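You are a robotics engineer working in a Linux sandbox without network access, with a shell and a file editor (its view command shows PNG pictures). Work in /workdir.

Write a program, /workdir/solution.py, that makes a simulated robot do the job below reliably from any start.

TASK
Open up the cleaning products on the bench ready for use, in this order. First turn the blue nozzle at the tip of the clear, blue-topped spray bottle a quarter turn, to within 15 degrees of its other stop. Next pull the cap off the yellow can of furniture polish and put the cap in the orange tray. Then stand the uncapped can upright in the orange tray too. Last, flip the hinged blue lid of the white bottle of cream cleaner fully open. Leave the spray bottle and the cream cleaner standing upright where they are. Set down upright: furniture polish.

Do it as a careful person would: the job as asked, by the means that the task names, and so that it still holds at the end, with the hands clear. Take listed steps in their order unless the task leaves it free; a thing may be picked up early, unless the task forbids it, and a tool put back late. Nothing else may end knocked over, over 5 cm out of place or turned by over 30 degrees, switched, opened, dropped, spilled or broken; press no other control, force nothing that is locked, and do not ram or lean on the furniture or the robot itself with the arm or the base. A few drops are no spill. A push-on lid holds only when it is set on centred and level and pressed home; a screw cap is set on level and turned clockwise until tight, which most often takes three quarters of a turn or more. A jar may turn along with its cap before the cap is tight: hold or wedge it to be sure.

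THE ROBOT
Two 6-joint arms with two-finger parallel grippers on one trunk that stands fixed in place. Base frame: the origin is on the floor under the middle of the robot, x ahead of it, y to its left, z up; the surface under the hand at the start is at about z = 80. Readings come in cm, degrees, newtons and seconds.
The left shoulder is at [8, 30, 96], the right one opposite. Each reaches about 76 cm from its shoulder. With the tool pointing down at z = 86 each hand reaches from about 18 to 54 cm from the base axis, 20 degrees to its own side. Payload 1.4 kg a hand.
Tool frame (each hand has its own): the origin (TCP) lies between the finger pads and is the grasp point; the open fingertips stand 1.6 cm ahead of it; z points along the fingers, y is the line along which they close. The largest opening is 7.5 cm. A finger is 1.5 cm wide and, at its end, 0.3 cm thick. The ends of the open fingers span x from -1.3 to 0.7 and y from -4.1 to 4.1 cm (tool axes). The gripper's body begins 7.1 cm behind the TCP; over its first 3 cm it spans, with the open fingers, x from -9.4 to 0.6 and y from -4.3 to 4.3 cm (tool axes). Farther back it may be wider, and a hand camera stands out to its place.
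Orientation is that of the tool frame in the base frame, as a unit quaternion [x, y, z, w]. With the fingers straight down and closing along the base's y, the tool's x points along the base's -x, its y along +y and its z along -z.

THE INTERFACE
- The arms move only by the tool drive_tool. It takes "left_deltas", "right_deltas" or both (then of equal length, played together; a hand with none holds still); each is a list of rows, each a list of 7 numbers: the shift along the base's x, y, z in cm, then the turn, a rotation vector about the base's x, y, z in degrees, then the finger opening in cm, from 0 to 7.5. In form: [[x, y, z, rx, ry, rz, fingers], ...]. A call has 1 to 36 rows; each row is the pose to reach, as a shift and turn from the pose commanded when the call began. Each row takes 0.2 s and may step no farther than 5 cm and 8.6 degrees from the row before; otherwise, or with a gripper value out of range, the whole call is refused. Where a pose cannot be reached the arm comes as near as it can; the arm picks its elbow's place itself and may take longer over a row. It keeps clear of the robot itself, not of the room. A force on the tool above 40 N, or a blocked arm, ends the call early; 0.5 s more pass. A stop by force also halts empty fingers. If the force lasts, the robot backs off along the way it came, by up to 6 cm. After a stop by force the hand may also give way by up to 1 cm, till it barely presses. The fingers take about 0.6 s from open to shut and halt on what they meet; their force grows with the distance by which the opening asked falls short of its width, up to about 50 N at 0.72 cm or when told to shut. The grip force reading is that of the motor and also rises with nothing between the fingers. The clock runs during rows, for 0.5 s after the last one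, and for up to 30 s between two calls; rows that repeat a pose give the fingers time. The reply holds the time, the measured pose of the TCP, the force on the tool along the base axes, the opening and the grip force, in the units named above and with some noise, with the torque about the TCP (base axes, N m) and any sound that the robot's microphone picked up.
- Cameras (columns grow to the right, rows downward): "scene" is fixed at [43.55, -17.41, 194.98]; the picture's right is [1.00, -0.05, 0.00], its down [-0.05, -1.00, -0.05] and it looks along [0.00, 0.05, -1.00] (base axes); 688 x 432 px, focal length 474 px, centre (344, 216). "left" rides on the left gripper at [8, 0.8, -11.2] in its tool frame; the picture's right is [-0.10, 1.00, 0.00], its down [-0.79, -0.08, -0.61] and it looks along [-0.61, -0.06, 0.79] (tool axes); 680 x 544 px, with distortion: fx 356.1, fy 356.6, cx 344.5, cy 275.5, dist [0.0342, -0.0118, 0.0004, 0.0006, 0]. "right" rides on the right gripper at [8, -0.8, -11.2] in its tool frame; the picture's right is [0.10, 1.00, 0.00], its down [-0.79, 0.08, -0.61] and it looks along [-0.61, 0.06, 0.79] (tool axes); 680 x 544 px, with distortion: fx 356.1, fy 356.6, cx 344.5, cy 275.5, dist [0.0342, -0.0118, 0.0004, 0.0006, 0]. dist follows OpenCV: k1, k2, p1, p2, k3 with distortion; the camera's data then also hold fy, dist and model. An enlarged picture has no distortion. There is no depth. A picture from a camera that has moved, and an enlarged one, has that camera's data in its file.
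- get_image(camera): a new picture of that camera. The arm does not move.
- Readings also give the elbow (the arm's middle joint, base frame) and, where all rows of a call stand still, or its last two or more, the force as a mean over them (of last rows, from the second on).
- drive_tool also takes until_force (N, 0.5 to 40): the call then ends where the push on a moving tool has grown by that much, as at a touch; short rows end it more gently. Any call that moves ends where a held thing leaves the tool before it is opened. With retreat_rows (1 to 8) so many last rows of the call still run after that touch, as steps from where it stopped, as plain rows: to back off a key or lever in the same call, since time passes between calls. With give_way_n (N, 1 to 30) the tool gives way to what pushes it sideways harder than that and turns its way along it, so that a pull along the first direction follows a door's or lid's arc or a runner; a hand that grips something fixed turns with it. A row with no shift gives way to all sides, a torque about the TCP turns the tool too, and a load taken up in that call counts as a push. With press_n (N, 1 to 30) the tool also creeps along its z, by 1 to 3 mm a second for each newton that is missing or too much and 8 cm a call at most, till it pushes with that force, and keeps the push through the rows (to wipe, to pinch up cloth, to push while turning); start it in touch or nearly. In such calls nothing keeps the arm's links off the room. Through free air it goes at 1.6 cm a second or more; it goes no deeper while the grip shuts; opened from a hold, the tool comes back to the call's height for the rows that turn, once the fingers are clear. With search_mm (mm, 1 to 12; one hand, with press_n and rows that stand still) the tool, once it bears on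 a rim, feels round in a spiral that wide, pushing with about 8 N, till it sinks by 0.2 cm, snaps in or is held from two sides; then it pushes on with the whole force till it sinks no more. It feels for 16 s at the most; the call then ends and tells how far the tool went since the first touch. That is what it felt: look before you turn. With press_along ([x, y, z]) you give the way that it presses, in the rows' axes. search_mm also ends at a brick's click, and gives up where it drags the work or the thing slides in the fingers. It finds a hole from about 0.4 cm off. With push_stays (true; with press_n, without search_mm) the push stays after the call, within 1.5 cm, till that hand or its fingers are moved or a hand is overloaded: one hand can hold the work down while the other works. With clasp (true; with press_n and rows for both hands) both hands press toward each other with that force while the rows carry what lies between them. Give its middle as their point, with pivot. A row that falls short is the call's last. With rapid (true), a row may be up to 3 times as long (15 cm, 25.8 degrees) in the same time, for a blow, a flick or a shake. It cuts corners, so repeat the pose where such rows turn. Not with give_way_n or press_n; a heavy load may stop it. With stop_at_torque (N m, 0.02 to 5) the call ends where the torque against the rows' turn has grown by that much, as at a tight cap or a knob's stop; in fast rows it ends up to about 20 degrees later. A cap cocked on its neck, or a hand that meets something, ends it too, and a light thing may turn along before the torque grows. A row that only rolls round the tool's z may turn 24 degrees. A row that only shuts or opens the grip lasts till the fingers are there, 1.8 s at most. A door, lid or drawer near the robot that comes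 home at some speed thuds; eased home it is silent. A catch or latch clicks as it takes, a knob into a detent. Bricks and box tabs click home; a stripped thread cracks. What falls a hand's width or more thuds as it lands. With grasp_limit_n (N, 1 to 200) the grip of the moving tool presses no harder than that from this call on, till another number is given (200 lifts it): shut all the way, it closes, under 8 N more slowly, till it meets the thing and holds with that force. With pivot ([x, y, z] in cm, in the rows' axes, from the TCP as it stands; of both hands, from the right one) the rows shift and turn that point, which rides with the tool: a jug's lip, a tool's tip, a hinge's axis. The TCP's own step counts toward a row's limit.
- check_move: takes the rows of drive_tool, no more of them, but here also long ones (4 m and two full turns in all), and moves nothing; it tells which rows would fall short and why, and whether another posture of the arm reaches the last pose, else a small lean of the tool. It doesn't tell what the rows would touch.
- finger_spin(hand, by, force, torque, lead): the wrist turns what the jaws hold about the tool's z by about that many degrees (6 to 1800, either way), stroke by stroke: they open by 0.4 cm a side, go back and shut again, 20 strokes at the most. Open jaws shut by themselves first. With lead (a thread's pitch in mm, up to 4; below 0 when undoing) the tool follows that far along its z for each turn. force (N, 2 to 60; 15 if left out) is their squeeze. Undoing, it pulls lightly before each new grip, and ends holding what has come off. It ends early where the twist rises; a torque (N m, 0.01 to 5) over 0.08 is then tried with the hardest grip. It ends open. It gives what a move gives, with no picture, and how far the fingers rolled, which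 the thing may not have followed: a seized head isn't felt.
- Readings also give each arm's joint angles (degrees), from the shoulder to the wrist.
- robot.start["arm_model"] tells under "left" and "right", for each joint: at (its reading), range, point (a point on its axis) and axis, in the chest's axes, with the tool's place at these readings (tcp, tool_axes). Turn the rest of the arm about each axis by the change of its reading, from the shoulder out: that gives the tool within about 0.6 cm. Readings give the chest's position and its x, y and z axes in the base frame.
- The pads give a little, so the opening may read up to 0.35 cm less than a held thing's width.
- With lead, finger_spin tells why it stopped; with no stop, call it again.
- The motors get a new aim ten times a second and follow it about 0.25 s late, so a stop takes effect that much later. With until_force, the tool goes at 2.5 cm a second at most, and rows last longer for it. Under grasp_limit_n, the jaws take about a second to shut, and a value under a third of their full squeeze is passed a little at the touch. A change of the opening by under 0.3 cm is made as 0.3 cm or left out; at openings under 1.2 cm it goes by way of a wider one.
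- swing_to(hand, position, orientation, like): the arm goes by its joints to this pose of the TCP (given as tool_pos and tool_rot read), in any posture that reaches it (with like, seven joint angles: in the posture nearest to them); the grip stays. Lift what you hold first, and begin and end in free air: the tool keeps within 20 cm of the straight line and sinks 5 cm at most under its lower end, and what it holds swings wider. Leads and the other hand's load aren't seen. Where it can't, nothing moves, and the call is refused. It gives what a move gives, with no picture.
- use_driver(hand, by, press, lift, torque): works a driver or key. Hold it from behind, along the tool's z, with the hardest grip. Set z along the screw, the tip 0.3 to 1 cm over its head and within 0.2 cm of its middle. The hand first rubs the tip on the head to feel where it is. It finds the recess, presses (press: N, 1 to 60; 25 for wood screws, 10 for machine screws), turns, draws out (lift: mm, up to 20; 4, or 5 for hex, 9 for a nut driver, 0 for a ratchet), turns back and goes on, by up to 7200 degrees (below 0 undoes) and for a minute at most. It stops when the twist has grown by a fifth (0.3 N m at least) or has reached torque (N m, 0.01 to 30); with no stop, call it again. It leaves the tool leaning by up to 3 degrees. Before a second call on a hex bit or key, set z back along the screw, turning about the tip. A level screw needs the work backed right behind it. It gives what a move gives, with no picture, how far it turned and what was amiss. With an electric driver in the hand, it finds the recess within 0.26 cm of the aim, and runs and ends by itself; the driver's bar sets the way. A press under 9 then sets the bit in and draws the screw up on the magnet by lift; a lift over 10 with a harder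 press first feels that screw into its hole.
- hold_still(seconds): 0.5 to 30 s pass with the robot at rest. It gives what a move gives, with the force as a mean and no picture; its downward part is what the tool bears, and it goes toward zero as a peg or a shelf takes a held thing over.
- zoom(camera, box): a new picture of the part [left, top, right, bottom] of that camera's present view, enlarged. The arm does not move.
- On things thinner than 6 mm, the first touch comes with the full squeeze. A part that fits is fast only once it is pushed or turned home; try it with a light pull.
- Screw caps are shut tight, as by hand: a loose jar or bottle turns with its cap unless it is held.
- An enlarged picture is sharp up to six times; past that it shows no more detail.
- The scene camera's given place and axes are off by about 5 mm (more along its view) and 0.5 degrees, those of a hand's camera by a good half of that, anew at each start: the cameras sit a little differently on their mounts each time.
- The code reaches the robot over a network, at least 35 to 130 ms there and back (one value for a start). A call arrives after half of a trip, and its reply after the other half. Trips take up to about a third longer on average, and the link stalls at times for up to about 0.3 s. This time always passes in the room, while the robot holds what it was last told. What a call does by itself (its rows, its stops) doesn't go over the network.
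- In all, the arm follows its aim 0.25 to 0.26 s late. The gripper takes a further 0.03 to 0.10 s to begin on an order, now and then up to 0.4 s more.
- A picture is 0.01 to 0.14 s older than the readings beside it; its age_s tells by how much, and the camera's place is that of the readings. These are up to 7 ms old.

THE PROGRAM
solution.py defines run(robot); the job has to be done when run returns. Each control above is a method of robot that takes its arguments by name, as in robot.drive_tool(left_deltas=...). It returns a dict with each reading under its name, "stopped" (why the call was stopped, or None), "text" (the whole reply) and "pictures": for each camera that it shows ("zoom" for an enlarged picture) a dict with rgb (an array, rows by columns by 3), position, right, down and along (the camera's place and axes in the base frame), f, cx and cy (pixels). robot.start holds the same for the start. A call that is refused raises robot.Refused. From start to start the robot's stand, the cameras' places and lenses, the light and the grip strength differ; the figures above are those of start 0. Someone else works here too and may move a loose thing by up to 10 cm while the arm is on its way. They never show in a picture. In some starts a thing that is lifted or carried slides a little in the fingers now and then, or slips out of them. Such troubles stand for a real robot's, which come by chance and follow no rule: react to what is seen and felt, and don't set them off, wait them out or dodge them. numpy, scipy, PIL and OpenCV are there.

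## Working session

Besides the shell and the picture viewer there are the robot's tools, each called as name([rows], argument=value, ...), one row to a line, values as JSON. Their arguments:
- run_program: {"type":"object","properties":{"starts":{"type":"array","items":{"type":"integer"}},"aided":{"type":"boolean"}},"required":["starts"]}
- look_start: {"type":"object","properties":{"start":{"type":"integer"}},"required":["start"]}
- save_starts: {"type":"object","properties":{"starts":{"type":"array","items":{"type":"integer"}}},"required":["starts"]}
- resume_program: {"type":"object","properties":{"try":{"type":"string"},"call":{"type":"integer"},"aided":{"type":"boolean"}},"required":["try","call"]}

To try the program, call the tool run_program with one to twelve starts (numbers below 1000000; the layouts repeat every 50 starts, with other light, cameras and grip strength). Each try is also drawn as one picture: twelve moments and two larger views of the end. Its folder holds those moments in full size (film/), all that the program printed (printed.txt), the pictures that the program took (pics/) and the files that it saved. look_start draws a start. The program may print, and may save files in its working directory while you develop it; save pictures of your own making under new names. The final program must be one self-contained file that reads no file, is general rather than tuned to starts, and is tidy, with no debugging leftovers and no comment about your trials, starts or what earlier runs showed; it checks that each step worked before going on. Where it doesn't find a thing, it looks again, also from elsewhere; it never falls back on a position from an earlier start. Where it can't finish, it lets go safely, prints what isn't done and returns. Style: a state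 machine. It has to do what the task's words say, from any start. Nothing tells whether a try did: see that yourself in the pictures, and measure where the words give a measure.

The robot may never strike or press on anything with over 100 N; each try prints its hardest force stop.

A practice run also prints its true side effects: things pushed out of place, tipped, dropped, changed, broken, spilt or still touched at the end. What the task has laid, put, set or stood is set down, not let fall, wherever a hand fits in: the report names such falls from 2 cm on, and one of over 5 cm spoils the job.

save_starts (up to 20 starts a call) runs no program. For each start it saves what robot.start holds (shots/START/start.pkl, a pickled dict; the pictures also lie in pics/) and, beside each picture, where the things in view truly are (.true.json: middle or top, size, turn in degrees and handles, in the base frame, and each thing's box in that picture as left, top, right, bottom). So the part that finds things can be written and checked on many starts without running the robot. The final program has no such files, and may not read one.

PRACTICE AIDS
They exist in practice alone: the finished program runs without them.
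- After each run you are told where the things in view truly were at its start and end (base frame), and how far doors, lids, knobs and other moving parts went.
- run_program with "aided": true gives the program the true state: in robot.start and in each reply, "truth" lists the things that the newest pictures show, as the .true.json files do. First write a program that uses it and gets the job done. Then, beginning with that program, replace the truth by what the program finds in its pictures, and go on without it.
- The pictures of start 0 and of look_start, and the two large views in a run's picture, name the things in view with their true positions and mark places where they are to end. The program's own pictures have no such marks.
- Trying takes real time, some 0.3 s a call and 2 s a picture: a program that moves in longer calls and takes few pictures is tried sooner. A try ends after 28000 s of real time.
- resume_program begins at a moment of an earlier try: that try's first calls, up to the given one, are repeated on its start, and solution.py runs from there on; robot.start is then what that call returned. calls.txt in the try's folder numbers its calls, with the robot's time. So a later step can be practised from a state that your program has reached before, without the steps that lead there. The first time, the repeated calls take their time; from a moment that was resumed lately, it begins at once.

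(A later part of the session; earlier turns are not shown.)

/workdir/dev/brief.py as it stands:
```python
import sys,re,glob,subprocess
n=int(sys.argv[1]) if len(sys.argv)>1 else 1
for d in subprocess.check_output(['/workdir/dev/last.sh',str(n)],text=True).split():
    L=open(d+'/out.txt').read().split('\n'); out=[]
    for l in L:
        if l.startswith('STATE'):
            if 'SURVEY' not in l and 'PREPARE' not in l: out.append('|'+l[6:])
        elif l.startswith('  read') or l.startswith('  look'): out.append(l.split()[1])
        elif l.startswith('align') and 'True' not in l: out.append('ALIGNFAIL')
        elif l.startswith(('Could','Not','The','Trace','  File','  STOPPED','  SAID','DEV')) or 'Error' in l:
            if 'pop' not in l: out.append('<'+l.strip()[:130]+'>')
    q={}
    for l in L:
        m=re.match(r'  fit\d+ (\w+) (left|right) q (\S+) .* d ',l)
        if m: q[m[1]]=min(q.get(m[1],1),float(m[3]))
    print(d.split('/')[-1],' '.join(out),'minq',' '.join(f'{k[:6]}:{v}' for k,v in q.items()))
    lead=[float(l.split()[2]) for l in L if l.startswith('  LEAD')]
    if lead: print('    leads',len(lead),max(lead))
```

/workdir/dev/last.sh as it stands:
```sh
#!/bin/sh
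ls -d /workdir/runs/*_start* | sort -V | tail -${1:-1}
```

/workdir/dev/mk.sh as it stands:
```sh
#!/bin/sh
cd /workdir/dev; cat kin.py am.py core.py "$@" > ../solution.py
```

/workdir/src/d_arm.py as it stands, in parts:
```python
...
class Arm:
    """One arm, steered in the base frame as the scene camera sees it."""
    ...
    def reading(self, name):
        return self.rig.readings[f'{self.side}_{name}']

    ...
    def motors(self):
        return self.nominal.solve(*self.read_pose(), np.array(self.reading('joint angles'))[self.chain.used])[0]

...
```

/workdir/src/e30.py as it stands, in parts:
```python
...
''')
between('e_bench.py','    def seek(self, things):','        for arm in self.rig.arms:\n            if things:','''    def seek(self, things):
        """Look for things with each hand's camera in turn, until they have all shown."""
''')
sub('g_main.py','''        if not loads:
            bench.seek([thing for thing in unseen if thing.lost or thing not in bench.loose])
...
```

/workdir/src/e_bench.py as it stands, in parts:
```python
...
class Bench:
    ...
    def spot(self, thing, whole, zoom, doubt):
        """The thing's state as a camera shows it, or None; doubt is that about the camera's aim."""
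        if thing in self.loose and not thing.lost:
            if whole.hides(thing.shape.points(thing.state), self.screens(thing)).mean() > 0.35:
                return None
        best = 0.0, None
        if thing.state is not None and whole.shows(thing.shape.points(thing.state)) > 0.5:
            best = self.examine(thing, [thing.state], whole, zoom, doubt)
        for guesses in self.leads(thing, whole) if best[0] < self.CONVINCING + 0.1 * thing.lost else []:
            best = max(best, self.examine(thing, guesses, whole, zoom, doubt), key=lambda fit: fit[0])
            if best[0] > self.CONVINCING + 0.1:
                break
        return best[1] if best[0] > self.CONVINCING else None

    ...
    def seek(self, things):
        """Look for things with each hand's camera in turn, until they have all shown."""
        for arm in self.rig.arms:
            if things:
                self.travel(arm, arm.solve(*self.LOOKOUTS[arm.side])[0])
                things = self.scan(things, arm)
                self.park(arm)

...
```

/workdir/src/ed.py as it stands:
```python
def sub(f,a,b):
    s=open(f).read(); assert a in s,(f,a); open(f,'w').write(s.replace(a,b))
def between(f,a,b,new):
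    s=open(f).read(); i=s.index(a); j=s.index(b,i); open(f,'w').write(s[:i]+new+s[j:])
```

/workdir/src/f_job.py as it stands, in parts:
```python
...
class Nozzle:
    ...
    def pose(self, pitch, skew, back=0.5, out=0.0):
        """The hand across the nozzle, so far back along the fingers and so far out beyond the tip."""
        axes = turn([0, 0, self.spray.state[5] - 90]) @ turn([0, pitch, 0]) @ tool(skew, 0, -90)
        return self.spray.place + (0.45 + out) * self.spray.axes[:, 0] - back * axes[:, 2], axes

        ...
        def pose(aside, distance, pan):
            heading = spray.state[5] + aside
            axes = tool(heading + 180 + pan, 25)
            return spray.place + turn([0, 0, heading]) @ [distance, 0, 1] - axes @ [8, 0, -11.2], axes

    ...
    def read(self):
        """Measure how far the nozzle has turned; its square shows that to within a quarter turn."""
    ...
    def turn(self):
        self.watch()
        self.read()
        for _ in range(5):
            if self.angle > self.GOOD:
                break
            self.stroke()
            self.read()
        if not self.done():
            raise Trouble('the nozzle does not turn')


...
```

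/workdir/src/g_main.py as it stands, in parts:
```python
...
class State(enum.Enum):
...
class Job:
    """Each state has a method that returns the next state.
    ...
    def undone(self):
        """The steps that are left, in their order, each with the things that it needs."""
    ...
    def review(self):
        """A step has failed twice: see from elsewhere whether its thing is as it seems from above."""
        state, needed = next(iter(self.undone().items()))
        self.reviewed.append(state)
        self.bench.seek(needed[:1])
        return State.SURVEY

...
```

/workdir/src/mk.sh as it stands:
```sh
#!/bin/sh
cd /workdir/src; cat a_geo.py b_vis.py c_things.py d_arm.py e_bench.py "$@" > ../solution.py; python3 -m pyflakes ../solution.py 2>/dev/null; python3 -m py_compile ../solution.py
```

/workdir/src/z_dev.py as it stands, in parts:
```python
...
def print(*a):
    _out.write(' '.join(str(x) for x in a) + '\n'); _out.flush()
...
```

run_program(starts=[200201,42001,42009,43001,43009], aided=true)

```text
start 200201: the program ran to its end; ended at 323 s after 283 calls; force stops 0; side effects: none; picture: runs/068_start200201/film.png
truly, at the start (base frame, cm): blue nozzle middle [65.0, -9.6, 106.4], turned to 0.0 degrees (shut 0.0, open 90.0); furniture polish can middle [52.0, 1.0, 89.7], turned -90.0 degrees; tray top [58.0, 20.0, 80.4], turned 0.0 degrees; cream cleaner flip lid middle [62.0, -39.0, 101.0], turned to -0.0 degrees (shut 0.0, open 150.0); plastic tray middle [58.0, 20.0, 82.6], turned 0.0 degrees; cream cleaner middle [62.0, -39.0, 90.3], turned -90.0 degrees; checked cloth middle [63.4, 21.0, 80.7], its own corners [[69.6, 27.7, 80.9], [69.2, 28.0, 81.0], [69.4, 26.2, 81.3], [68.9, 26.1, 81.3]], 26% lying open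; blue-topped spray bottle middle [65.0, -15.0, 90.7], turned -90.0 degrees; lid middle [52.0, 1.0, 99.0], turned -90.0 degrees; spray head middle [65.0, -14.8, 94.1], turned -90.0 degrees; blue trigger middle [65.0, -9.5, 102.8], turned to -0.0 degrees (shut 0.0, open 30.0); top drawer middle [69.0, 37.0, 68.6], slid to 0.0 (shut 0.0, open 47.5); second drawer middle [69.0, 37.0, 56.4], slid to 0.0 (shut 0.0, open 47.5)
truly, at the end (base frame, cm): blue nozzle middle [64.6, -9.6, 106.4], turned to 84.4 degrees (shut 0.0, open 90.0); furniture polish can middle [51.6, 15.8, 90.1], turned -84.0 degrees; cream cleaner flip lid middle [65.9, -39.0, 101.4], turned to 150.0 degrees (shut 0.0, open 150.0); cream cleaner middle [62.0, -39.0, 90.3], turned -91.0 degrees; spray head middle [64.6, -14.7, 94.1], turned -90.0 degrees; lid middle [52.8, 22.7, 83.0], turned -60.0 degrees
truly, parts that move: blue nozzle turns from 0 (shut) to 90 (open) degrees: 0 at the start, 0 to 84.4 on the way, 84.4 at the end; cream cleaner flip lid turns from 0 (shut) to 150 (open) degrees: -0 at the start, -0 to 150 on the way, 150 at the end; blue trigger turns from 0 (shut) to 30 (open) degrees: -0 at the start, -0 to -0 on the way, -0 at the end; top drawer slides from 0 (shut) to 475 (open) mm: 0 at the start, 0 to 0 on the way, 0 at the end; second drawer slides from 0 (shut) to 475 (open) mm: 0 at the start, 0 to 0 on the way, 0 at the end; kitchen cleaner trigger turns from 0 (shut) to 20 (open) degrees: -0 at the start, -0 to -0 on the way, -0 at the end

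start 42001: the program ran to its end; ended at 60 s after 85 calls; force stops 0; side effects: none; picture: runs/068_start42001/film.png
truly, at the start (base frame, cm): blue nozzle middle [65.0, -9.6, 106.4], turned to 0.0 degrees (shut 0.0, open 90.0); furniture polish can middle [52.0, 1.0, 89.7], turned -90.0 degrees; tray top [58.0, 20.0, 80.4], turned 0.0 degrees; cream cleaner flip lid middle [62.0, -39.0, 101.0], turned to -0.0 degrees (shut 0.0, open 150.0); plastic tray middle [58.0, 20.0, 82.6], turned 0.0 degrees; cream cleaner middle [62.0, -39.0, 90.3], turned -90.0 degrees; checked cloth middle [63.4, 21.0, 80.7], its own corners [[69.6, 27.7, 80.9], [69.2, 28.0, 81.0], [69.4, 26.2, 81.3], [68.9, 26.1, 81.3]], 26% lying open; blue-topped spray bottle middle [65.0, -15.0, 90.7], turned -90.0 degrees; lid middle [52.0, 1.0, 99.0], turned -90.0 degrees; spray head middle [65.0, -14.8, 94.1], turned -90.0 degrees; blue trigger middle [65.0, -9.5, 102.8], turned to -0.0 degrees (shut 0.0, open 30.0); top drawer middle [69.0, 37.0, 68.6], slid to 0.0 (shut 0.0, open 47.5); second drawer middle [69.0, 37.0, 56.4], slid to 0.0 (shut 0.0, open 47.5)
truly, at the end (base frame, cm): blue nozzle middle [65.0, -9.6, 106.4], turned to 0.0 degrees (shut 0.0, open 90.0); furniture polish can middle [52.0, 1.0, 89.7], turned -90.0 degrees; tray top [58.0, 20.0, 80.4], turned 0.0 degrees; cream cleaner flip lid middle [62.0, -39.0, 101.0], turned to -0.0 degrees (shut 0.0, open 150.0); cream cleaner middle [62.0, -39.0, 90.3], turned -90.0 degrees; spray head middle [65.0, -14.8, 94.1], turned -90.0 degrees
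truly, parts that move: blue nozzle turns from 0 (shut) to 90 (open) degrees: 0 at the start, 0 to 0 on the way, 0 at the end; cream cleaner flip lid turns from 0 (shut) to 150 (open) degrees: -0 at the start, -0 to -0 on the way, -0 at the end; blue trigger turns from 0 (shut) to 30 (open) degrees: -0 at the start, -0 to -0 on the way, -0 at the end; top drawer slides from 0 (shut) to 475 (open) mm: 0 at the start, 0 to 0 on the way, 0 at the end; second drawer slides from 0 (shut) to 475 (open) mm: 0 at the start, 0 to 0 on the way, 0 at the end

start 42009: the program ran to its end; ended at 347 s after 309 calls; force stops 0; side effects: none; picture: runs/068_start42009/film.png
truly, at the start (base frame, cm): blue nozzle middle [55.0, 0.4, 106.4], turned to 0.0 degrees (shut 0.0, open 90.0); furniture polish can middle [42.0, 11.0, 89.7], turned -90.0 degrees; tray top [48.0, 30.0, 80.4], turned 0.0 degrees; cream cleaner flip lid middle [52.0, -29.0, 101.0], turned to -0.0 degrees (shut 0.0, open 150.0); plastic tray middle [48.0, 30.0, 82.6], turned 0.0 degrees; checked cloth middle [53.4, 31.0, 80.7], its own corners [[59.6, 37.7, 80.9], [59.2, 38.0, 81.0], [59.4, 36.2, 81.3], [58.9, 36.1, 81.3]], 26% lying open; cream cleaner middle [52.0, -29.0, 90.3], turned -90.0 degrees; lid middle [42.0, 11.0, 99.0], turned -90.0 degrees; blue-topped spray bottle middle [55.0, -5.0, 90.7], turned -90.0 degrees; blue trigger middle [55.0, 0.5, 102.8], turned to -0.0 degrees (shut 0.0, open 30.0); spray head middle [55.0, -4.8, 94.1], turned -90.0 degrees; measuring jug middle [82.5, 25.0, 87.2], turned 110.0 degrees
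truly, at the end (base frame, cm): blue nozzle middle [55.2, 0.5, 106.4], turned to 89.8 degrees (shut 0.0, open 90.0); furniture polish can middle [42.6, 26.1, 90.1], turned -88.0 degrees; tray top [48.0, 30.0, 80.4], turned 0.0 degrees; cream cleaner flip lid middle [55.9, -29.0, 101.4], turned to 150.0 degrees (shut 0.0, open 150.0); cream cleaner middle [52.0, -29.0, 90.3], turned -89.0 degrees; lid middle [42.8, 33.1, 83.0], turned -61.0 degrees; plastic tray middle [48.0, 30.0, 82.6], turned 0.0 degrees; checked cloth middle [53.4, 31.0, 80.7], its own corners [[59.6, 37.7, 80.9], [59.2, 38.0, 81.0], [59.4, 36.2, 81.3], [58.9, 36.1, 81.3]], 26% lying open
truly, parts that move: blue nozzle turns from 0 (shut) to 90 (open) degrees: 0 at the start, 0 to 89.8 on the way, 89.8 at the end; cream cleaner flip lid turns from 0 (shut) to 150 (open) degrees: -0 at the start, -0 to 150 on the way, 150 at the end; blue trigger turns from 0 (shut) to 30 (open) degrees: -0 at the start, -0 to -0 on the way, -0 at the end

start 43001: the program ran to its end; ended at 404 s after 387 calls; force stops 0; side effects: none; picture: runs/068_start43001/film.png
truly, at the start (base frame, cm): blue nozzle middle [65.0, -9.6, 106.4], turned to 0.0 degrees (shut 0.0, open 90.0); furniture polish can middle [52.0, 1.0, 89.7], turned -90.0 degrees; tray top [58.0, 20.0, 80.4], turned 0.0 degrees; cream cleaner flip lid middle [62.0, -39.0, 101.0], turned to -0.0 degrees (shut 0.0, open 150.0); plastic tray middle [58.0, 20.0, 82.6], turned 0.0 degrees; cream cleaner middle [62.0, -39.0, 90.3], turned -90.0 degrees; checked cloth middle [63.4, 21.0, 80.7], its own corners [[69.6, 27.7, 80.9], [69.2, 28.0, 81.0], [69.4, 26.2, 81.3], [68.9, 26.1, 81.3]], 26% lying open; blue-topped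 spray bottle middle [65.0, -15.0, 90.7], turned -90.0 degrees; lid middle [52.0, 1.0, 99.0], turned -90.0 degrees; spray head middle [65.0, -14.8, 94.1], turned -90.0 degrees; blue trigger middle [65.0, -9.5, 102.8], turned to -0.0 degrees (shut 0.0, open 30.0); top drawer middle [69.0, 37.0, 68.6], slid to 0.0 (shut 0.0, open 47.5); second drawer middle [69.0, 37.0, 56.4], slid to 0.0 (shut 0.0, open 47.5)
truly, at the end (base frame, cm): blue nozzle middle [64.8, -9.5, 106.4], turned to 84.8 degrees (shut 0.0, open 90.0); furniture polish can middle [52.3, 16.3, 90.1], turned -74.0 degrees; tray top [58.0, 20.0, 80.4], turned 0.0 degrees; cream cleaner flip lid middle [66.0, -38.9, 101.4], turned to 150.0 degrees (shut 0.0, open 150.0); cream cleaner middle [62.0, -39.0, 90.3], turned -88.0 degrees; lid middle [53.3, 23.0, 83.0], turned -90.0 degrees
truly, parts that move: blue nozzle turns from 0 (shut) to 90 (open) degrees: 0 at the start, 0 to 84.8 on the way, 84.8 at the end; cream cleaner flip lid turns from 0 (shut) to 150 (open) degrees: -0 at the start, -0 to 150 on the way, 150 at the end; blue trigger turns from 0 (shut) to 30 (open) degrees: -0 at the start, -0 to -0 on the way, -0 at the end; top drawer slides from 0 (shut) to 475 (open) mm: 0 at the start, 0 to 0 on the way, 0 at the end; second drawer slides from 0 (shut) to 475 (open) mm: 0 at the start, 0 to 0 on the way, 0 at the end; kitchen cleaner trigger turns from 0 (shut) to 20 (open) degrees: -0 at the start, -0 to -0 on the way, -0 at the end

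start 43009: the program ran to its end; ended at 374 s after 337 calls; force stops 0; side effects: none; picture: runs/068_start43009/film.png
truly, at the start (base frame, cm): blue nozzle middle [55.0, 0.4, 106.4], turned to 0.0 degrees (shut 0.0, open 90.0); furniture polish can middle [42.0, 11.0, 89.7], turned -90.0 degrees; tray top [48.0, 30.0, 80.4], turned 0.0 degrees; cream cleaner flip lid middle [52.0, -29.0, 101.0], turned to -0.0 degrees (shut 0.0, open 150.0); plastic tray middle [48.0, 30.0, 82.6], turned 0.0 degrees; checked cloth middle [53.4, 31.0, 80.7], its own corners [[59.6, 37.7, 80.9], [59.2, 38.0, 81.0], [59.4, 36.2, 81.3], [58.9, 36.1, 81.3]], 26% lying open; cream cleaner middle [52.0, -29.0, 90.3], turned -90.0 degrees; lid middle [42.0, 11.0, 99.0], turned -90.0 degrees; blue-topped spray bottle middle [55.0, -5.0, 90.7], turned -90.0 degrees; blue trigger middle [55.0, 0.5, 102.8], turned to -0.0 degrees (shut 0.0, open 30.0); spray head middle [55.0, -4.8, 94.1], turned -90.0 degrees; second drawer middle [59.0, 47.0, 56.4], slid to 0.0 (shut 0.0, open 47.5); measuring jug middle [82.5, 25.0, 87.2], turned 110.0 degrees
truly, at the end (base frame, cm): blue nozzle middle [55.0, 0.4, 106.4], turned to 89.9 degrees (shut 0.0, open 90.0); furniture polish can middle [43.3, 24.9, 90.1], turned -88.0 degrees; tray top [48.0, 30.0, 80.4], turned 0.0 degrees; cream cleaner flip lid middle [55.8, -29.2, 101.4], turned to 150.0 degrees (shut 0.0, open 150.0); cream cleaner middle [51.9, -29.0, 90.3], turned -93.0 degrees; lid middle [43.3, 32.0, 83.0], turned -76.0 degrees; plastic tray middle [48.0, 30.0, 82.6], turned 0.0 degrees; checked cloth middle [53.4, 31.0, 80.7], its own corners [[59.6, 37.7, 80.9], [59.2, 38.0, 81.0], [59.4, 36.2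, 81.3], [58.9, 36.1, 81.3]], 26% lying open; spray head middle [55.0, -4.7, 94.1], turned -90.0 degrees
truly, parts that move: blue nozzle turns from 0 (shut) to 90 (open) degrees: 0 at the start, 0 to 89.9 on the way, 89.9 at the end; cream cleaner flip lid turns from 0 (shut) to 150 (open) degrees: -0 at the start, -0 to 150 on the way, 150 at the end; blue trigger turns from 0 (shut) to 30 (open) degrees: -0 at the start, -0 to -0 on the way, -0 at the end; second drawer slides from 0 (shut) to 475 (open) mm: 0 at the start, 0 to 0 on the way, 0 at the end; kitchen cleaner trigger turns from 0 (shut) to 20 (open) degrees: -0 at the start, -0 to -0 on the way, -0 at the end
```

```bash
cd /workdir; python3 dev/brief.py 5
```

```text
068_start42001 <DEV mode 42 /workdir/runs/068_start42001> |NOZZLE <Could not turn the spray bottle's nozzle: there is no place to watch the nozzle from.> |RECOVER |NOZZLE <Could not turn the spray bottle's nozzle: there is no place to watch the nozzle from.> |RECOVER |REVIEW |NOZZLE <Could not turn the spray bottle's nozzle: there is no place to watch the nozzle from.> |RECOVER |NOZZLE <Could not turn the spray bottle's nozzle: there is no place to watch the nozzle from.> |RECOVER |NOZZLE <Could not turn the spray bottle's nozzle: there is no place to watch the nozzle from.> |RECOVER |GIVE_UP |RECOVER |UNLOAD |RECOVER |UNLOAD <Not done: turn the spray bottle's nozzle.> <Not done: pull the cap off the can.> <Not done: put the cap in the tray.> <Not done: stand the can upright in the tray.> <Not done: flip the cream cleaner's lid open.> minq 
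068_start42009 <DEV mode 42 /workdir/runs/068_start42009> |NOZZLE <Could not turn the spray bottle's nozzle: there is no place to watch the nozzle from.> |RECOVER |NOZZLE <Could not turn the spray bottle's nozzle: there is no place to watch the nozzle from.> |RECOVER |REVIEW |NOZZLE -0.1(0.0) 45.0(45.4) 89.7(89.8) |UNCAP |STOW_CAP |STOW_CAN <STOPPED stopped in row 18 (right hand): the arm was blocked; the commanded pose is now the measured one> <Could not stand the can upright in the tray: a move was stopped: stopped in row 18 (right hand): the arm was blocked; the commande> |RECOVER |STOW_CAN |LID 19.0 147.2 150.6 minq SPRAY:0.89 CAPPED:0.66 CAP:0.91 OPEN_C:0.66 FLIP_T:0.78
    leads 2 3.58
068_start43001 <DEV mode 43 /workdir/runs/068_start43001> |NOZZLE 0.5(0.0) 40.9(40.9) <Could not turn the spray bottle's nozzle: the right hand does not get to its place.> |RECOVER |NOZZLE 40.7(40.9) 85.4(84.8) |UNCAP <Could not pull the cap off the can: DEV fail.> |RECOVER |UNCAP <Could not pull the cap off the can: DEV fail.> |RECOVER |REVIEW |UNCAP |STOW_CAP |STOW_CAN |LID 28.4 <Could not flip the cream cleaner's lid open: DEV fail.> |RECOVER |LID 28.3 <Could not flip the cream cleaner's lid open: DEV fail.> |RECOVER |REVIEW |LID 28.4 150.2 minq SPRAY:0.85 CAPPED:0.72 CAP:0.87 OPEN_C:0.58 FLIP_T:0.8
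068_start43009 <DEV mode 43 /workdir/runs/068_start43009> |NOZZLE -0.0(0.0) 45.1(45.4) 89.8(89.9) |UNCAP <Could not pull the cap off the can: DEV fail.> |RECOVER |UNCAP <Could not pull the cap off the can: DEV fail.> |RECOVER |REVIEW |UNCAP |STOW_CAP |STOW_CAN |LID 30.7 <Could not flip the cream cleaner's lid open: DEV fail.> |RECOVER |LID 30.7 <Could not flip the cream cleaner's lid open: DEV fail.> |RECOVER |REVIEW |LID 30.7 147.8 150.4 minq SPRAY:0.92 CAPPED:0.68 CAP:0.86 OPEN_C:0.57 FLIP_T:0.79
068_start200201 <DEV mode 200 /workdir/runs/068_start200201> |NOZZLE 0.6(0.0) 43.1(43.0) 86.4(84.4) |UNCAP |STOW_CAP |STOW_CAN <STOPPED stopped in row 11 (right hand): the held thing left the tool; the commanded pose is now the measured one> <Could not stand the can upright in the tray: a move was stopped: stopped in row 11 (right hand): the held thing left the tool; the> |RECOVER |STOW_CAN |LID 32.4 150.0 minq SPRAY:0.84 CAPPED:0.71 CAP:0.83 OPEN_C:0.62 FLIP_T:0.81
```

```bash
cd /workdir; grep -n -A22 "STATE REVIEW" runs/068_start42001/out.txt; echo; grep -n -A14 "STATE REVIEW" runs/068_start42009/out.txt; echo; grep -B25 -A3 "does not get" runs/068_start43001/out.txt; grep -B12 -A30 "left the tool" runs/068_start200201/out.txt | cut -c1-170 | head -70
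```

```text
35:STATE REVIEW
36-   T
37-  fit14 SPRAY scene q 0.57 [ 70.31 -14.16 105.73  -0.    -0.01  -0.41  -0.  ]
38-  fit15 SPRAY scene q 0.93 [ 64.57  -8.65 106.25  -0.01   0.06  90.85  -0.  ]
39-  fit16 SPRAY scene q 0.57 [ 70.31 -14.17 105.72  -0.    -0.01  -0.52  -0.  ]
40-  fit17 SPRAY scene q 0.93 [ 64.54  -8.65 106.31   0.01   0.05  90.95  -0.  ]
41-  fit18 SPRAY left q 0.78 [ 69.03 -17.97 107.68   0.88  -0.03  -6.95  -0.  ]
42-  fit19 SPRAY scene q 0.69 [ 69.99 -14.98 106.19  -0.    -0.    -9.85  -0.  ]
43-  fit20 SPRAY scene q 0.67 [ 70.01 -14.91 106.18  -0.    -0.    -9.06  -0.  ]
44-STATE SURVEY
45-   T
46-  fit21 SPRAY scene q 0.67 [ 70.01 -14.91 106.19  -0.    -0.    -9.07  -0.  ]
47-  fit22 CAPPED_CAN scene q 0.75 [51.29  1.91 99.05  0.    0.33 -0.    0.  ]
48-  fit23 FLIP_TOP scene q 0.88 [ 61.73 -38.12 100.92  -0.     0.    -0.98   0.  ]
49-  fit24 TRAY scene q 0.99 [57.15 21.01 85.1   0.01  0.07  0.4   0.  ]
50-STATE NOZZLE
51-   T
52-Could not turn the spray bottle's nozzle: there is no place to watch the nozzle from.
53-STATE RECOVER
54-   T
55-STATE SURVEY
56-   T
57-  fit25 SPRAY scene q 0.69 [ 69.99 -14.97 106.19  -0.    -0.    -9.75  -0.  ]

38:STATE REVIEW
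39-   T
40-  fit17 SPRAY scene q 0.32 [ 61.02  -3.64 106.39   0.    -0.     1.84   0.  ]
41-  fit18 SPRAY scene q 0.35 [ 48.46 -31.59 106.43   0.     0.   220.19   0.  ]
42-  fit19 SPRAY scene q 0.91 [ 55.57   1.6  106.14   0.01  -0.02  90.07   0.  ]
43-  fit20 SPRAY scene q 0.32 [ 61.02  -3.58 106.42   0.    -0.     2.58   0.  ]
44-  fit21 SPRAY scene q 0.35 [ 48.45 -31.58 106.44  -0.     0.   220.03   0.  ]
45-  fit22 SPRAY scene q 0.90 [ 55.58   1.59 106.17   0.02  -0.02  89.96   0.  ]
46-  fit23 SPRAY left q 0.38 [ 58.09  -4.08 101.8    0.38   1.28  -6.6    0.  ]
47-  fit24 SPRAY left q 0.82 [ 52.53   1.19 103.36   2.15  -1.38  87.43   0.  ]
48-  fit25 SPRAY scene q 0.88 [ 55.57   1.6  106.11   0.02  -0.04  89.98   0.  ]
49-STATE SURVEY
50-   T
51-  fit26 SPRAY scene q 0.89 [ 55.57   1.6  106.13   0.02  -0.04  89.95   0.  ]
52-  fit27 CAPPED_CAN scene q 0.77 [42.69 12.22 99.04  0.22 -0.4   0.    0.  ]

  plan [22 42  2]
  fit7 SPRAY right q 0.85 [ 64.93  -9.14 107.96  -0.66  -2.07  90.97   0.45] d [-1.49  0.67  1.62 -0.66 -2.07  0.76 -0.  ]
     cal [-1.   1.4 -0.1  0.1 -0.2  1.2] [0.9 0.1] -> [ 66.45  -9.87 106.4   -0.09  -0.26  89.78   0.45]
  plan [22 42  2]
  settle 2 [-0.01 -0.06 -0.01]
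  fit8 SPRAY right q 0.97 [ 66.77 -10.1  106.12   0.09  -0.24  89.64   0.45] d [ 0.32 -0.22 -0.28  0.09 -0.24 -0.14 -0.  ]
     cal [-0.7  0.4  0.4  1.  -0.   1.4] [1.4 0.2] -> [ 66.54  -9.99 106.37  -0.03   0.16  89.66   0.45]
  settle 2 [0.07 0.11 0.11]
  fit9 SPRAY right q 0.97 [ 66.46  -9.99 106.38   0.05   0.16  89.87   0.45] d [-0.07  0.01  0.    0.05  0.16  0.22 -0.  ]
     cal [-0.5  0.3  0.5  1.   0.3  1.6] [1.4 0.2] -> [ 66.46  -9.93 106.41  -0.03   0.14  89.67   0.45]
  settle 6 [-0.06  0.05 -0.22]
  fit10 SPRAY left q 0.93 [ 66.23  -9.68 106.38  -0.19  -0.58  90.75  40.45] d [-0.23  0.25 -0.02 -0.19 -0.58  1.08 -0.  ]
     cal [-0.3  0.1  0.2  1.5  1.5  2.1] [ 1.4 -0.5] -> [ 66.23  -9.7  106.38  -0.13  -0.32  90.83  40.45]
   T noz=[64.8, -9.6, 106.4]/40.9 spr=[64.9, -15.0, 90.7]/0
  read 40.9(40.9)
  plan [22 46  2]
  fit12 SPRAY right q 0.93 [ 66.23 -10.04 106.6   -0.02  -0.02  89.79  40.88] d [-0.   -0.34  0.21 -0.02 -0.02 -1.03 -0.  ]
     cal [-0.5  0.3  0.7  0.9  0.3  1.6] [1.5 0.2] -> [ 66.23 -10.03 106.51  -0.03   0.04  89.79  40.88]
  plan [22 46 -2]
  settle 3 [ 0.01 -0.03 -0.15]
  fit13 SPRAY right q 0.97 [ 66.4   -9.92 106.32  -0.07  -0.04  89.87  40.88] d [ 0.17  0.11 -0.19 -0.07 -0.04  0.08  0.  ]
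     cal [-0.6  0.1  0.6  1.2  0.1  1.6] [1.5 0.2] -> [ 66.37  -9.93 106.39  -0.03   0.07  89.96  40.88]
  settle 5 [-0.08  0.03  0.01]
  fit14 SPRAY right q 0.96 [ 66.27  -9.66 106.45   0.02   0.18  90.31  40.88] d [-0.09  0.26  0.06  0.02  0.18  0.34  0.  ]
     cal [-0.9  0.2  0.6  1.2 -0.4  1.2] [1.5 0.3] -> [ 66.28  -9.7  106.45   0.15   0.18  90.62  40.88]
Could not turn the spray bottle's nozzle: the right hand does not get to its place.
STATE RECOVER
   T noz=[64.9, -9.6, 106.4]/40.9 spr=[64.9, -14.9, 90.7]/0 tray=[96.0, -9.0, 82.6]/0
STATE SURVEY
STATE SURVEY
   T
  fit41 SPRAY scene q 0.89 [ 64.02 -10.67 106.35  -0.08   0.05  91.07  86.4 ]
  fit42 FLIP_TOP scene q 0.86 [ 61.67 -40.19 100.71  -0.02   0.01  -1.18   0.  ]
  fit43 TRAY scene q 0.98 [57.67 18.85 84.27 -0.13  0.04 -0.06  0.  ]
  fit44 CAP scene q 0.98 [52.58 21.68 81.8   0.35 -0.55  0.    0.  ]
STATE STOW_CAN
   T
  sinkage 0.1
  fit45 OPEN_CAN right q 0.65 [51.27 -0.14 99.18 -0.27  0.21  0.08  0.  ] d [-0.07 -0.08 -0.12 -0.21  0.19  0.08  0.  ]
  check_hold [51.3 -0.1 99.2 -0.3  0.2  0.   0. ]
   T
  STOPPED stopped in row 11 (right hand): the held thing left the tool; the commanded pose is now the measured one
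Could not stand the can upright in the tray: a move was stopped: stopped in row 11 (right hand): the held thing left the tool; the commanded pose is now the measured one.
STATE RECOVER
   T can=[52.1, 1.2, 89.8]/0
STATE SURVEY
   T can=[52.2, 1.3, 89.7]/0
  fit46 SPRAY scene q 0.90 [ 64.02 -10.67 106.36  -0.08   0.05  91.07  86.4 ]
  fit47 OPEN_CAN scene q 0.81 [51.54  0.05 99.2  -0.23  0.32 -0.    0.  ]
  fit48 FLIP_TOP scene q 0.86 [ 61.67 -40.19 100.71  -0.02   0.01  -1.37   0.  ]
  fit49 TRAY scene q 0.99 [57.67 18.84 84.28 -0.12  0.04 -0.06  0.  ]
  fit50 CAP scene q 0.97 [52.62 21.72 81.7   0.18 -0.43  0.    0.  ]
STATE STOW_CAN
   T
  plan_landing (array([50.66528035, 14.84843203, 80.4       ]), np.float64(-4.593216609580646e-06))
  fit51 OPEN_CAN left q 0.79 [52.46  0.21 99.4  -0.42  0.86  0.03  0.  ] d [ 0.92  0.17  0.4  -0.42  0.86  0.03  0.  ]
     cal [ 0.1  0.5 -0.7  2.2  1.7  2.4] [-0.8 -1.1] -> [52.23  0.14 99.35 -0.29  0.85  0.14  0.  ]
  settle 1 [-0.19 -0.18 -0.02]
  fit52 OPEN_CAN left q 0.77 [52.03  0.29 99.39 -0.21  0.38 -0.04  0.  ] d [-0.19  0.16  0.04 -0.21  0.38 -0.04  0.  ]
     cal [ 0.1  0.6 -0.8  2.3  1.8  2.4] [-0.9 -1.2] -> [52.01  0.24 99.37 -0.14  0.39  0.05  0.  ]
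  settle 1 [ 0.09  0.01 -0.05]
  fit53 OPEN_CAN left q 0.75 [51.79  0.14 99.39 -0.16  0.22  0.08  0.  ] d [-0.22 -0.1   0.02 -0.16  0.22  0.08  0.  ]
     cal [ 0.1  0.8 -1.   2.3  1.7  2.4] [-0.9 -1.1] -> [51.83  0.11 99.37 -0.13  0.23 -0.05  0.  ]
  settle 2 [ 0.06 -0.07  0.01]
  sinkage -0.1
  fit54 OPEN_CAN left q 0.62 [51.45 -0.01 99.19  0.13 -0.21  0.05  0.  ] d [-0.38 -0.12 -0.18  0.26 -0.44  0.05  0.  ]
  check_hold [51.4 -0.  99.2  0.1 -0.2  0.   0. ]
   T can=[52.2, 1.2, 89.8]/1
  settle 2 [ 0.    0.08 -0.19]
  sinkage 0.2
  fit55 OPEN_CAN left q 0.64 [ 51.29   0.19 106.36  -0.53  -1.25   0.02   0.  ] d [-0.05  0.04 -0.06 -0.07 -0.25  0.02  0.  ]
  check_hold [ 51.3   0.2 106.4  -0.5  -1.2   0.    0. ]
   T can=[52.1, 1.2, 96.8]/1
```

```bash
cd /workdir/src; cat > e31.py <<'E'
exec(open('ed.py').read())
sub('e_bench.py',"if best[0] < self.CONVINCING + 0.1 * thing.lost else []:","if thing.lost or best[0] < self.CONVINCING else []:")
sub('g_main.py',"""        state, needed = next(iter(self.undone().items()))
        self.reviewed.append(state)
        self.bench.seek(needed[:1])
""","""        state, (thing, *_) = next(iter(self.undone().items()))
        self.reviewed.append(state)
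        thing.lost = True
        self.bench.seek([thing])
""")
E
python3 e31.py; cd ../runs/068_start43001; head -3 calls.txt | cut -c1-300; sed -n 62,90p calls.txt | cut -c1-260
```

```text
1 2.1 s drive_tool
2 2.2 s get_image
3 5.4 s drive_tool
62 68.5 s drive_tool
63 69.5 s drive_tool
64 70.3 s drive_tool
65 71.0 s drive_tool
66 71.8 s drive_tool
67 71.8 s zoom
68 73.5 s drive_tool
69 74.3 s drive_tool
70 75.0 s drive_tool
71 75.8 s drive_tool
72 76.5 s drive_tool
73 77.3 s drive_tool
74 77.4 s get_image
75 78.5 s drive_tool
76 80.9 s drive_tool
77 81.0 s get_image
78 81.0 s get_image
79 88.3 s drive_tool
80 88.4 s get_image
81 88.5 s get_image
82 95.2 s drive_tool
83 95.2 s get_image
84 95.3 s get_image
85 95.4 s zoom
86 96.3 s zoom
87 96.7 s zoom
88 97.2 s zoom
89 97.8 s get_image
90 97.9 s get_image
```

```bash
cd /workdir/src; cat > z_nudge.py <<'E'

_nudge = Arm.nudge
def nudge(self, shift, rows=1):
    j = self.motors(); _nudge(self, shift, rows)
    print('    nudge', np.round(shift, 2), 'j', j.round(1), 'dj', (self.motors() - j).round(2), 'lead', (self.command - self.motors()).round(2), 'F', self.reading('contact_force'), [l for l in self.rig.readings['text'].split('\n') if 'short' in l or 'reach' in l])
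Arm.nudge = nudge
Job.uncap = lambda self: State.END
E
./mk.sh f_job.py g_main.py z_dev.py z_fault.py z_nudge.py
```

```text
(no output)
```

run_program(starts=[42001,43001], aided=true)

```text
start 42001: the program ran to its end; ended at 126 s after 119 calls; force stops 0; side effects: none; picture: runs/069_start42001/film.png
truly, at the start (base frame, cm): blue nozzle middle [65.0, -9.6, 106.4], turned to 0.0 degrees (shut 0.0, open 90.0); furniture polish can middle [52.0, 1.0, 89.7], turned -90.0 degrees; tray top [58.0, 20.0, 80.4], turned 0.0 degrees; cream cleaner flip lid middle [62.0, -39.0, 101.0], turned to -0.0 degrees (shut 0.0, open 150.0); plastic tray middle [58.0, 20.0, 82.6], turned 0.0 degrees; cream cleaner middle [62.0, -39.0, 90.3], turned -90.0 degrees; checked cloth middle [63.4, 21.0, 80.7], its own corners [[69.6, 27.7, 80.9], [69.2, 28.0, 81.0], [69.4, 26.2, 81.3], [68.9, 26.1, 81.3]], 26% lying open; blue-topped spray bottle middle [65.0, -15.0, 90.7], turned -90.0 degrees; lid middle [52.0, 1.0, 99.0], turned -90.0 degrees; spray head middle [65.0, -14.8, 94.1], turned -90.0 degrees; blue trigger middle [65.0, -9.5, 102.8], turned to -0.0 degrees (shut 0.0, open 30.0); top drawer middle [69.0, 37.0, 68.6], slid to 0.0 (shut 0.0, open 47.5); second drawer middle [69.0, 37.0, 56.4], slid to 0.0 (shut 0.0, open 47.5)
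truly, at the end (base frame, cm): blue nozzle middle [64.9, -9.6, 106.4], turned to 88.0 degrees (shut 0.0, open 90.0); furniture polish can middle [52.0, 1.0, 89.7], turned -90.0 degrees; tray top [58.0, 20.0, 80.4], turned 0.0 degrees; cream cleaner flip lid middle [62.0, -39.0, 101.0], turned to -0.0 degrees (shut 0.0, open 150.0); cream cleaner middle [62.0, -39.0, 90.3], turned -90.0 degrees; spray head middle [64.9, -14.7, 94.1], turned -90.0 degrees
truly, parts that move: blue nozzle turns from 0 (shut) to 90 (open) degrees: 0 at the start, 0 to 88 on the way, 88 at the end; cream cleaner flip lid turns from 0 (shut) to 150 (open) degrees: -0 at the start, -0 to -0 on the way, -0 at the end; blue trigger turns from 0 (shut) to 30 (open) degrees: -0 at the start, -0 to -0 on the way, -0 at the end; top drawer slides from 0 (shut) to 475 (open) mm: 0 at the start, 0 to 0 on the way, 0 at the end; second drawer slides from 0 (shut) to 475 (open) mm: 0 at the start, 0 to 0 on the way, 0 at the end

start 43001: the program ran to its end; ended at 120 s after 109 calls; force stops 0; side effects: none; picture: runs/069_start43001/film.png
truly, at the start (base frame, cm): blue nozzle middle [65.0, -9.6, 106.4], turned to 0.0 degrees (shut 0.0, open 90.0); furniture polish can middle [52.0, 1.0, 89.7], turned -90.0 degrees; tray top [58.0, 20.0, 80.4], turned 0.0 degrees; cream cleaner flip lid middle [62.0, -39.0, 101.0], turned to -0.0 degrees (shut 0.0, open 150.0); plastic tray middle [58.0, 20.0, 82.6], turned 0.0 degrees; cream cleaner middle [62.0, -39.0, 90.3], turned -90.0 degrees; checked cloth middle [63.4, 21.0, 80.7], its own corners [[69.6, 27.7, 80.9], [69.2, 28.0, 81.0], [69.4, 26.2, 81.3], [68.9, 26.1, 81.3]], 26% lying open; blue-topped spray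 bottle middle [65.0, -15.0, 90.7], turned -90.0 degrees; lid middle [52.0, 1.0, 99.0], turned -90.0 degrees; spray head middle [65.0, -14.8, 94.1], turned -90.0 degrees; blue trigger middle [65.0, -9.5, 102.8], turned to -0.0 degrees (shut 0.0, open 30.0); top drawer middle [69.0, 37.0, 68.6], slid to 0.0 (shut 0.0, open 47.5); second drawer middle [69.0, 37.0, 56.4], slid to 0.0 (shut 0.0, open 47.5)
truly, at the end (base frame, cm): blue nozzle middle [65.0, -9.5, 106.4], turned to 90.0 degrees (shut 0.0, open 90.0); furniture polish can middle [52.0, 1.0, 89.7], turned -90.0 degrees; tray top [58.0, 20.0, 80.4], turned 0.0 degrees; cream cleaner flip lid middle [62.0, -39.0, 101.0], turned to -0.0 degrees (shut 0.0, open 150.0); cream cleaner middle [62.0, -39.0, 90.3], turned -90.0 degrees
truly, parts that move: blue nozzle turns from 0 (shut) to 90 (open) degrees: 0 at the start, 0 to 90 on the way, 90 at the end; cream cleaner flip lid turns from 0 (shut) to 150 (open) degrees: -0 at the start, -0 to -0 on the way, -0 at the end; blue trigger turns from 0 (shut) to 30 (open) degrees: -0 at the start, -0 to -0 on the way, -0 at the end; top drawer slides from 0 (shut) to 475 (open) mm: 0 at the start, 0 to 0 on the way, 0 at the end; second drawer slides from 0 (shut) to 475 (open) mm: 0 at the start, 0 to 0 on the way, 0 at the end
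```

```bash
cd /workdir; python3 dev/brief.py 2; grep -E "nudge|settle|plan|Could" runs/069_start43001/out.txt | cut -c1-220 | head -60
```

```text
069_start42001 <DEV mode 42 /workdir/runs/069_start42001> |NOZZLE <Could not turn the spray bottle's nozzle: there is no place to watch the nozzle from.> |RECOVER |NOZZLE <Could not turn the spray bottle's nozzle: there is no place to watch the nozzle from.> |RECOVER |REVIEW |NOZZLE 0.7(0.0) 43.6(43.8) 88.5(88.0) <Not done: pull the cap off the can.> <Not done: put the cap in the tray.> <Not done: stand the can upright in the tray.> <Not done: flip the cream cleaner's lid open.> minq SPRAY:0.91
069_start43001 <DEV mode 43 /workdir/runs/069_start43001> |NOZZLE 0.4(0.0) 39.9(39.7) 80.9(79.6) 90.3(90.0) <Not done: pull the cap off the can.> <Not done: put the cap in the tray.> <Not done: stand the can upright in the tray.> <Not done: flip the cream cleaner's lid open.> minq SPRAY:0.84
  plan [22 42  2]
  plan [22 42  2]
    nudge [ 0.14 -0.34 -0.18] j [ 21.8  26.3  57.3  43.3  83.9 -77.7] dj [-0.13  0.46 -0.82  0.66  0.62  0.2 ] lead [-0.3   0.49  0.34 -0.09  0.06  0.33] F [2.3, 2.1, 2.4] []
  settle 2 [-0.02  0.06  0.14]
  settle 1 [-0.04 -0.06 -0.05]
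  settle 1 [ 0.07 -0.09 -0.02]
    nudge [-0.87  2.15 -0.47] j [ 24.2  29.8 100.  -40.8  92.  -91.1] dj [ 1.94  0.06  0.54  1.81 -0.23  0.16] lead [ 0.2   0.23  0.45  0.19 -0.26  0.2 ] F [2.0, 0.3, 2.4] []
  plan [22 42  2]
  plan [22 42  2]
    nudge [ 0.16 -0.04 -0.51] j [ 21.7  25.7  58.5  41.8  85.2 -77.1] dj [-0.32  0.55  0.15 -0.16 -0.8   0.17] lead [-0.24  0.46 -0.06  0.45 -0.23  0.21] F [-6.7, -0.9, -4.2] []
  settle 2 [ 0.03  0.04 -0.1 ]
    nudge [ 0.28  0.24 -0.18] j [ 21.8  33.4  53.4  39.9  84.9 -76.6] dj [-0.    0.58 -0.29 -0.71 -0.4  -0.08] lead [ 0.04  0.76 -0.25 -0.52 -0.33  0.2 ] F [-1.8, -0.7, -0.4] []
  settle 2 [0.05 0.01 0.03]
    nudge [-0.13  0.01 -0.41] j [ 22.4  41.2  45.3  39.5  85.  -76.5] dj [0.1  0.02 0.14 0.27 0.12 0.22] lead [ 0.18  0.73  0.09  0.21 -0.17 -0.05] F [-2.8, -1.1, -0.2] []
    nudge [-0.01 -0.03 -0.19] j [ 22.5  41.2  45.4  39.8  85.2 -76.2] dj [-0.13  0.14  0.87  0.23 -0.51 -0.16] lead [ 0.2   0.68 -0.54  0.07  0.15  0.11] F [-10.4, -4.1, -4.8] []
    nudge [0.15 0.03 0.67] j [ 22.4  41.3  46.3  40.   84.6 -76.4] dj [ 0.17 -0.07 -0.17 -1.04  0.86  0.02] lead [ 0.25  0.04 -1.01  0.12  0.21  0.09] F [-6.2, -3.3, -4.8] []
    nudge [-0.14 -0.02  0.12] j [ 22.5  41.2  46.1  39.   85.5 -76.4] dj [ 0.1   0.1  -0.27  0.15  0.22  0.09] lead [ 0.27 -0.28 -0.87  0.81  0.32 -0.  ] F [2.4, -0.1, -0.1] []
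    nudge [-0.14 -0.07  0.07] j [ 22.7  41.3  45.8  39.1  85.7 -76.3] dj [-0.04  0.   -0.07  0.76  0.03 -0.05] lead [ 0.39 -0.4  -0.91  0.53  0.63  0.04] F [-0.2, -1.0, -2.2] []
  settle 6 [-0.03 -0.06 -0.26]
    nudge [-0.86  2.16 -0.15] j [ 24.8  29.8  99.9 -39.8  92.6 -90.7] dj [ 2.    0.    0.48 -0.31 -0.65  0.1 ] lead [ 0.22  0.34  0.22 -0.27 -0.37  0.2 ] F [2.2, 0.6, 0.7] []
  plan [15.  42.  24.3]
  plan [15.  42.  24.3]
  settle 1 [-0.07  0.    0.2 ]
  settle 1 [-0.12  0.04 -0.2 ]
    nudge [-0.04 -0.   -0.29] j [ 24.4  45.6  36.9  45.6  93.3 -75.4] dj [-0.17  0.46  0.17  0.73 -0.67 -0.2 ] lead [-0.27  0.5  -0.45  0.08 -0.38 -0.08] F [-14.6, -6.5, -6.9] []
    nudge [0.06 0.03 0.56] j [ 24.2  46.1  37.   46.3  92.7 -75.6] dj [ 0.22  0.4  -1.06 -0.21  0.66 -0.07] lead [-0.06 -0.48  0.2  -0.52  0.19 -0.01] F [-4.8, -2.6, -4.0] []
    nudge [-0.16 -0.11  0.11] j [ 24.4  46.5  36.   46.1  93.3 -75.6] dj [ 0.03 -0.27 -0.33  0.95  0.46  0.01] lead [ 0.09 -0.5   0.41 -0.56  0.43 -0.02] F [2.2, 1.7, 1.4] []
    nudge [ 0.08  0.11 -0.14] j [ 24.5  46.2  35.6  47.   93.8 -75.6] dj [-0.13  0.12  0.25 -0.55 -0.32 -0.08] lead [ 0.05 -0.34  0.44 -0.63 -0.17  0.06] F [0.5, 1.2, -0.7] []
  settle 5 [ 0.09 -0.09 -0.01]
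    nudge [-0.51  2.31  0.33] j [ 26.1  30.8  76.6   4.3  98.8 -80.7] dj [ 1.49 -0.23  0.06 -0.8  -1.89 -0.04] lead [ 0.18 -0.84  0.02 -0.31 -0.41 -0.2 ] F [3.0, 2.1, 1.1] []
```

```bash
cd /workdir/src; cat > e32.py <<'E'
exec(open('ed.py').read())
sub('d_arm.py',"""        for _ in range(5):
            miss = position - self.pose()[0]
            if np.linalg.norm(miss) < within:
""","""        for spare in (0, 0, 0, 0, 0.1, 0.2, 0.4):
            miss = position - self.pose()[0]
            if np.linalg.norm(miss) < within + spare:
""")
E
python3 e32.py; ./mk.sh f_job.py g_main.py; cp ../solution.py ../dev/final_v3.py; awk 'length>120' ../solution.py; wc -l ../solution.py
```

```text
1706 ../solution.py
```

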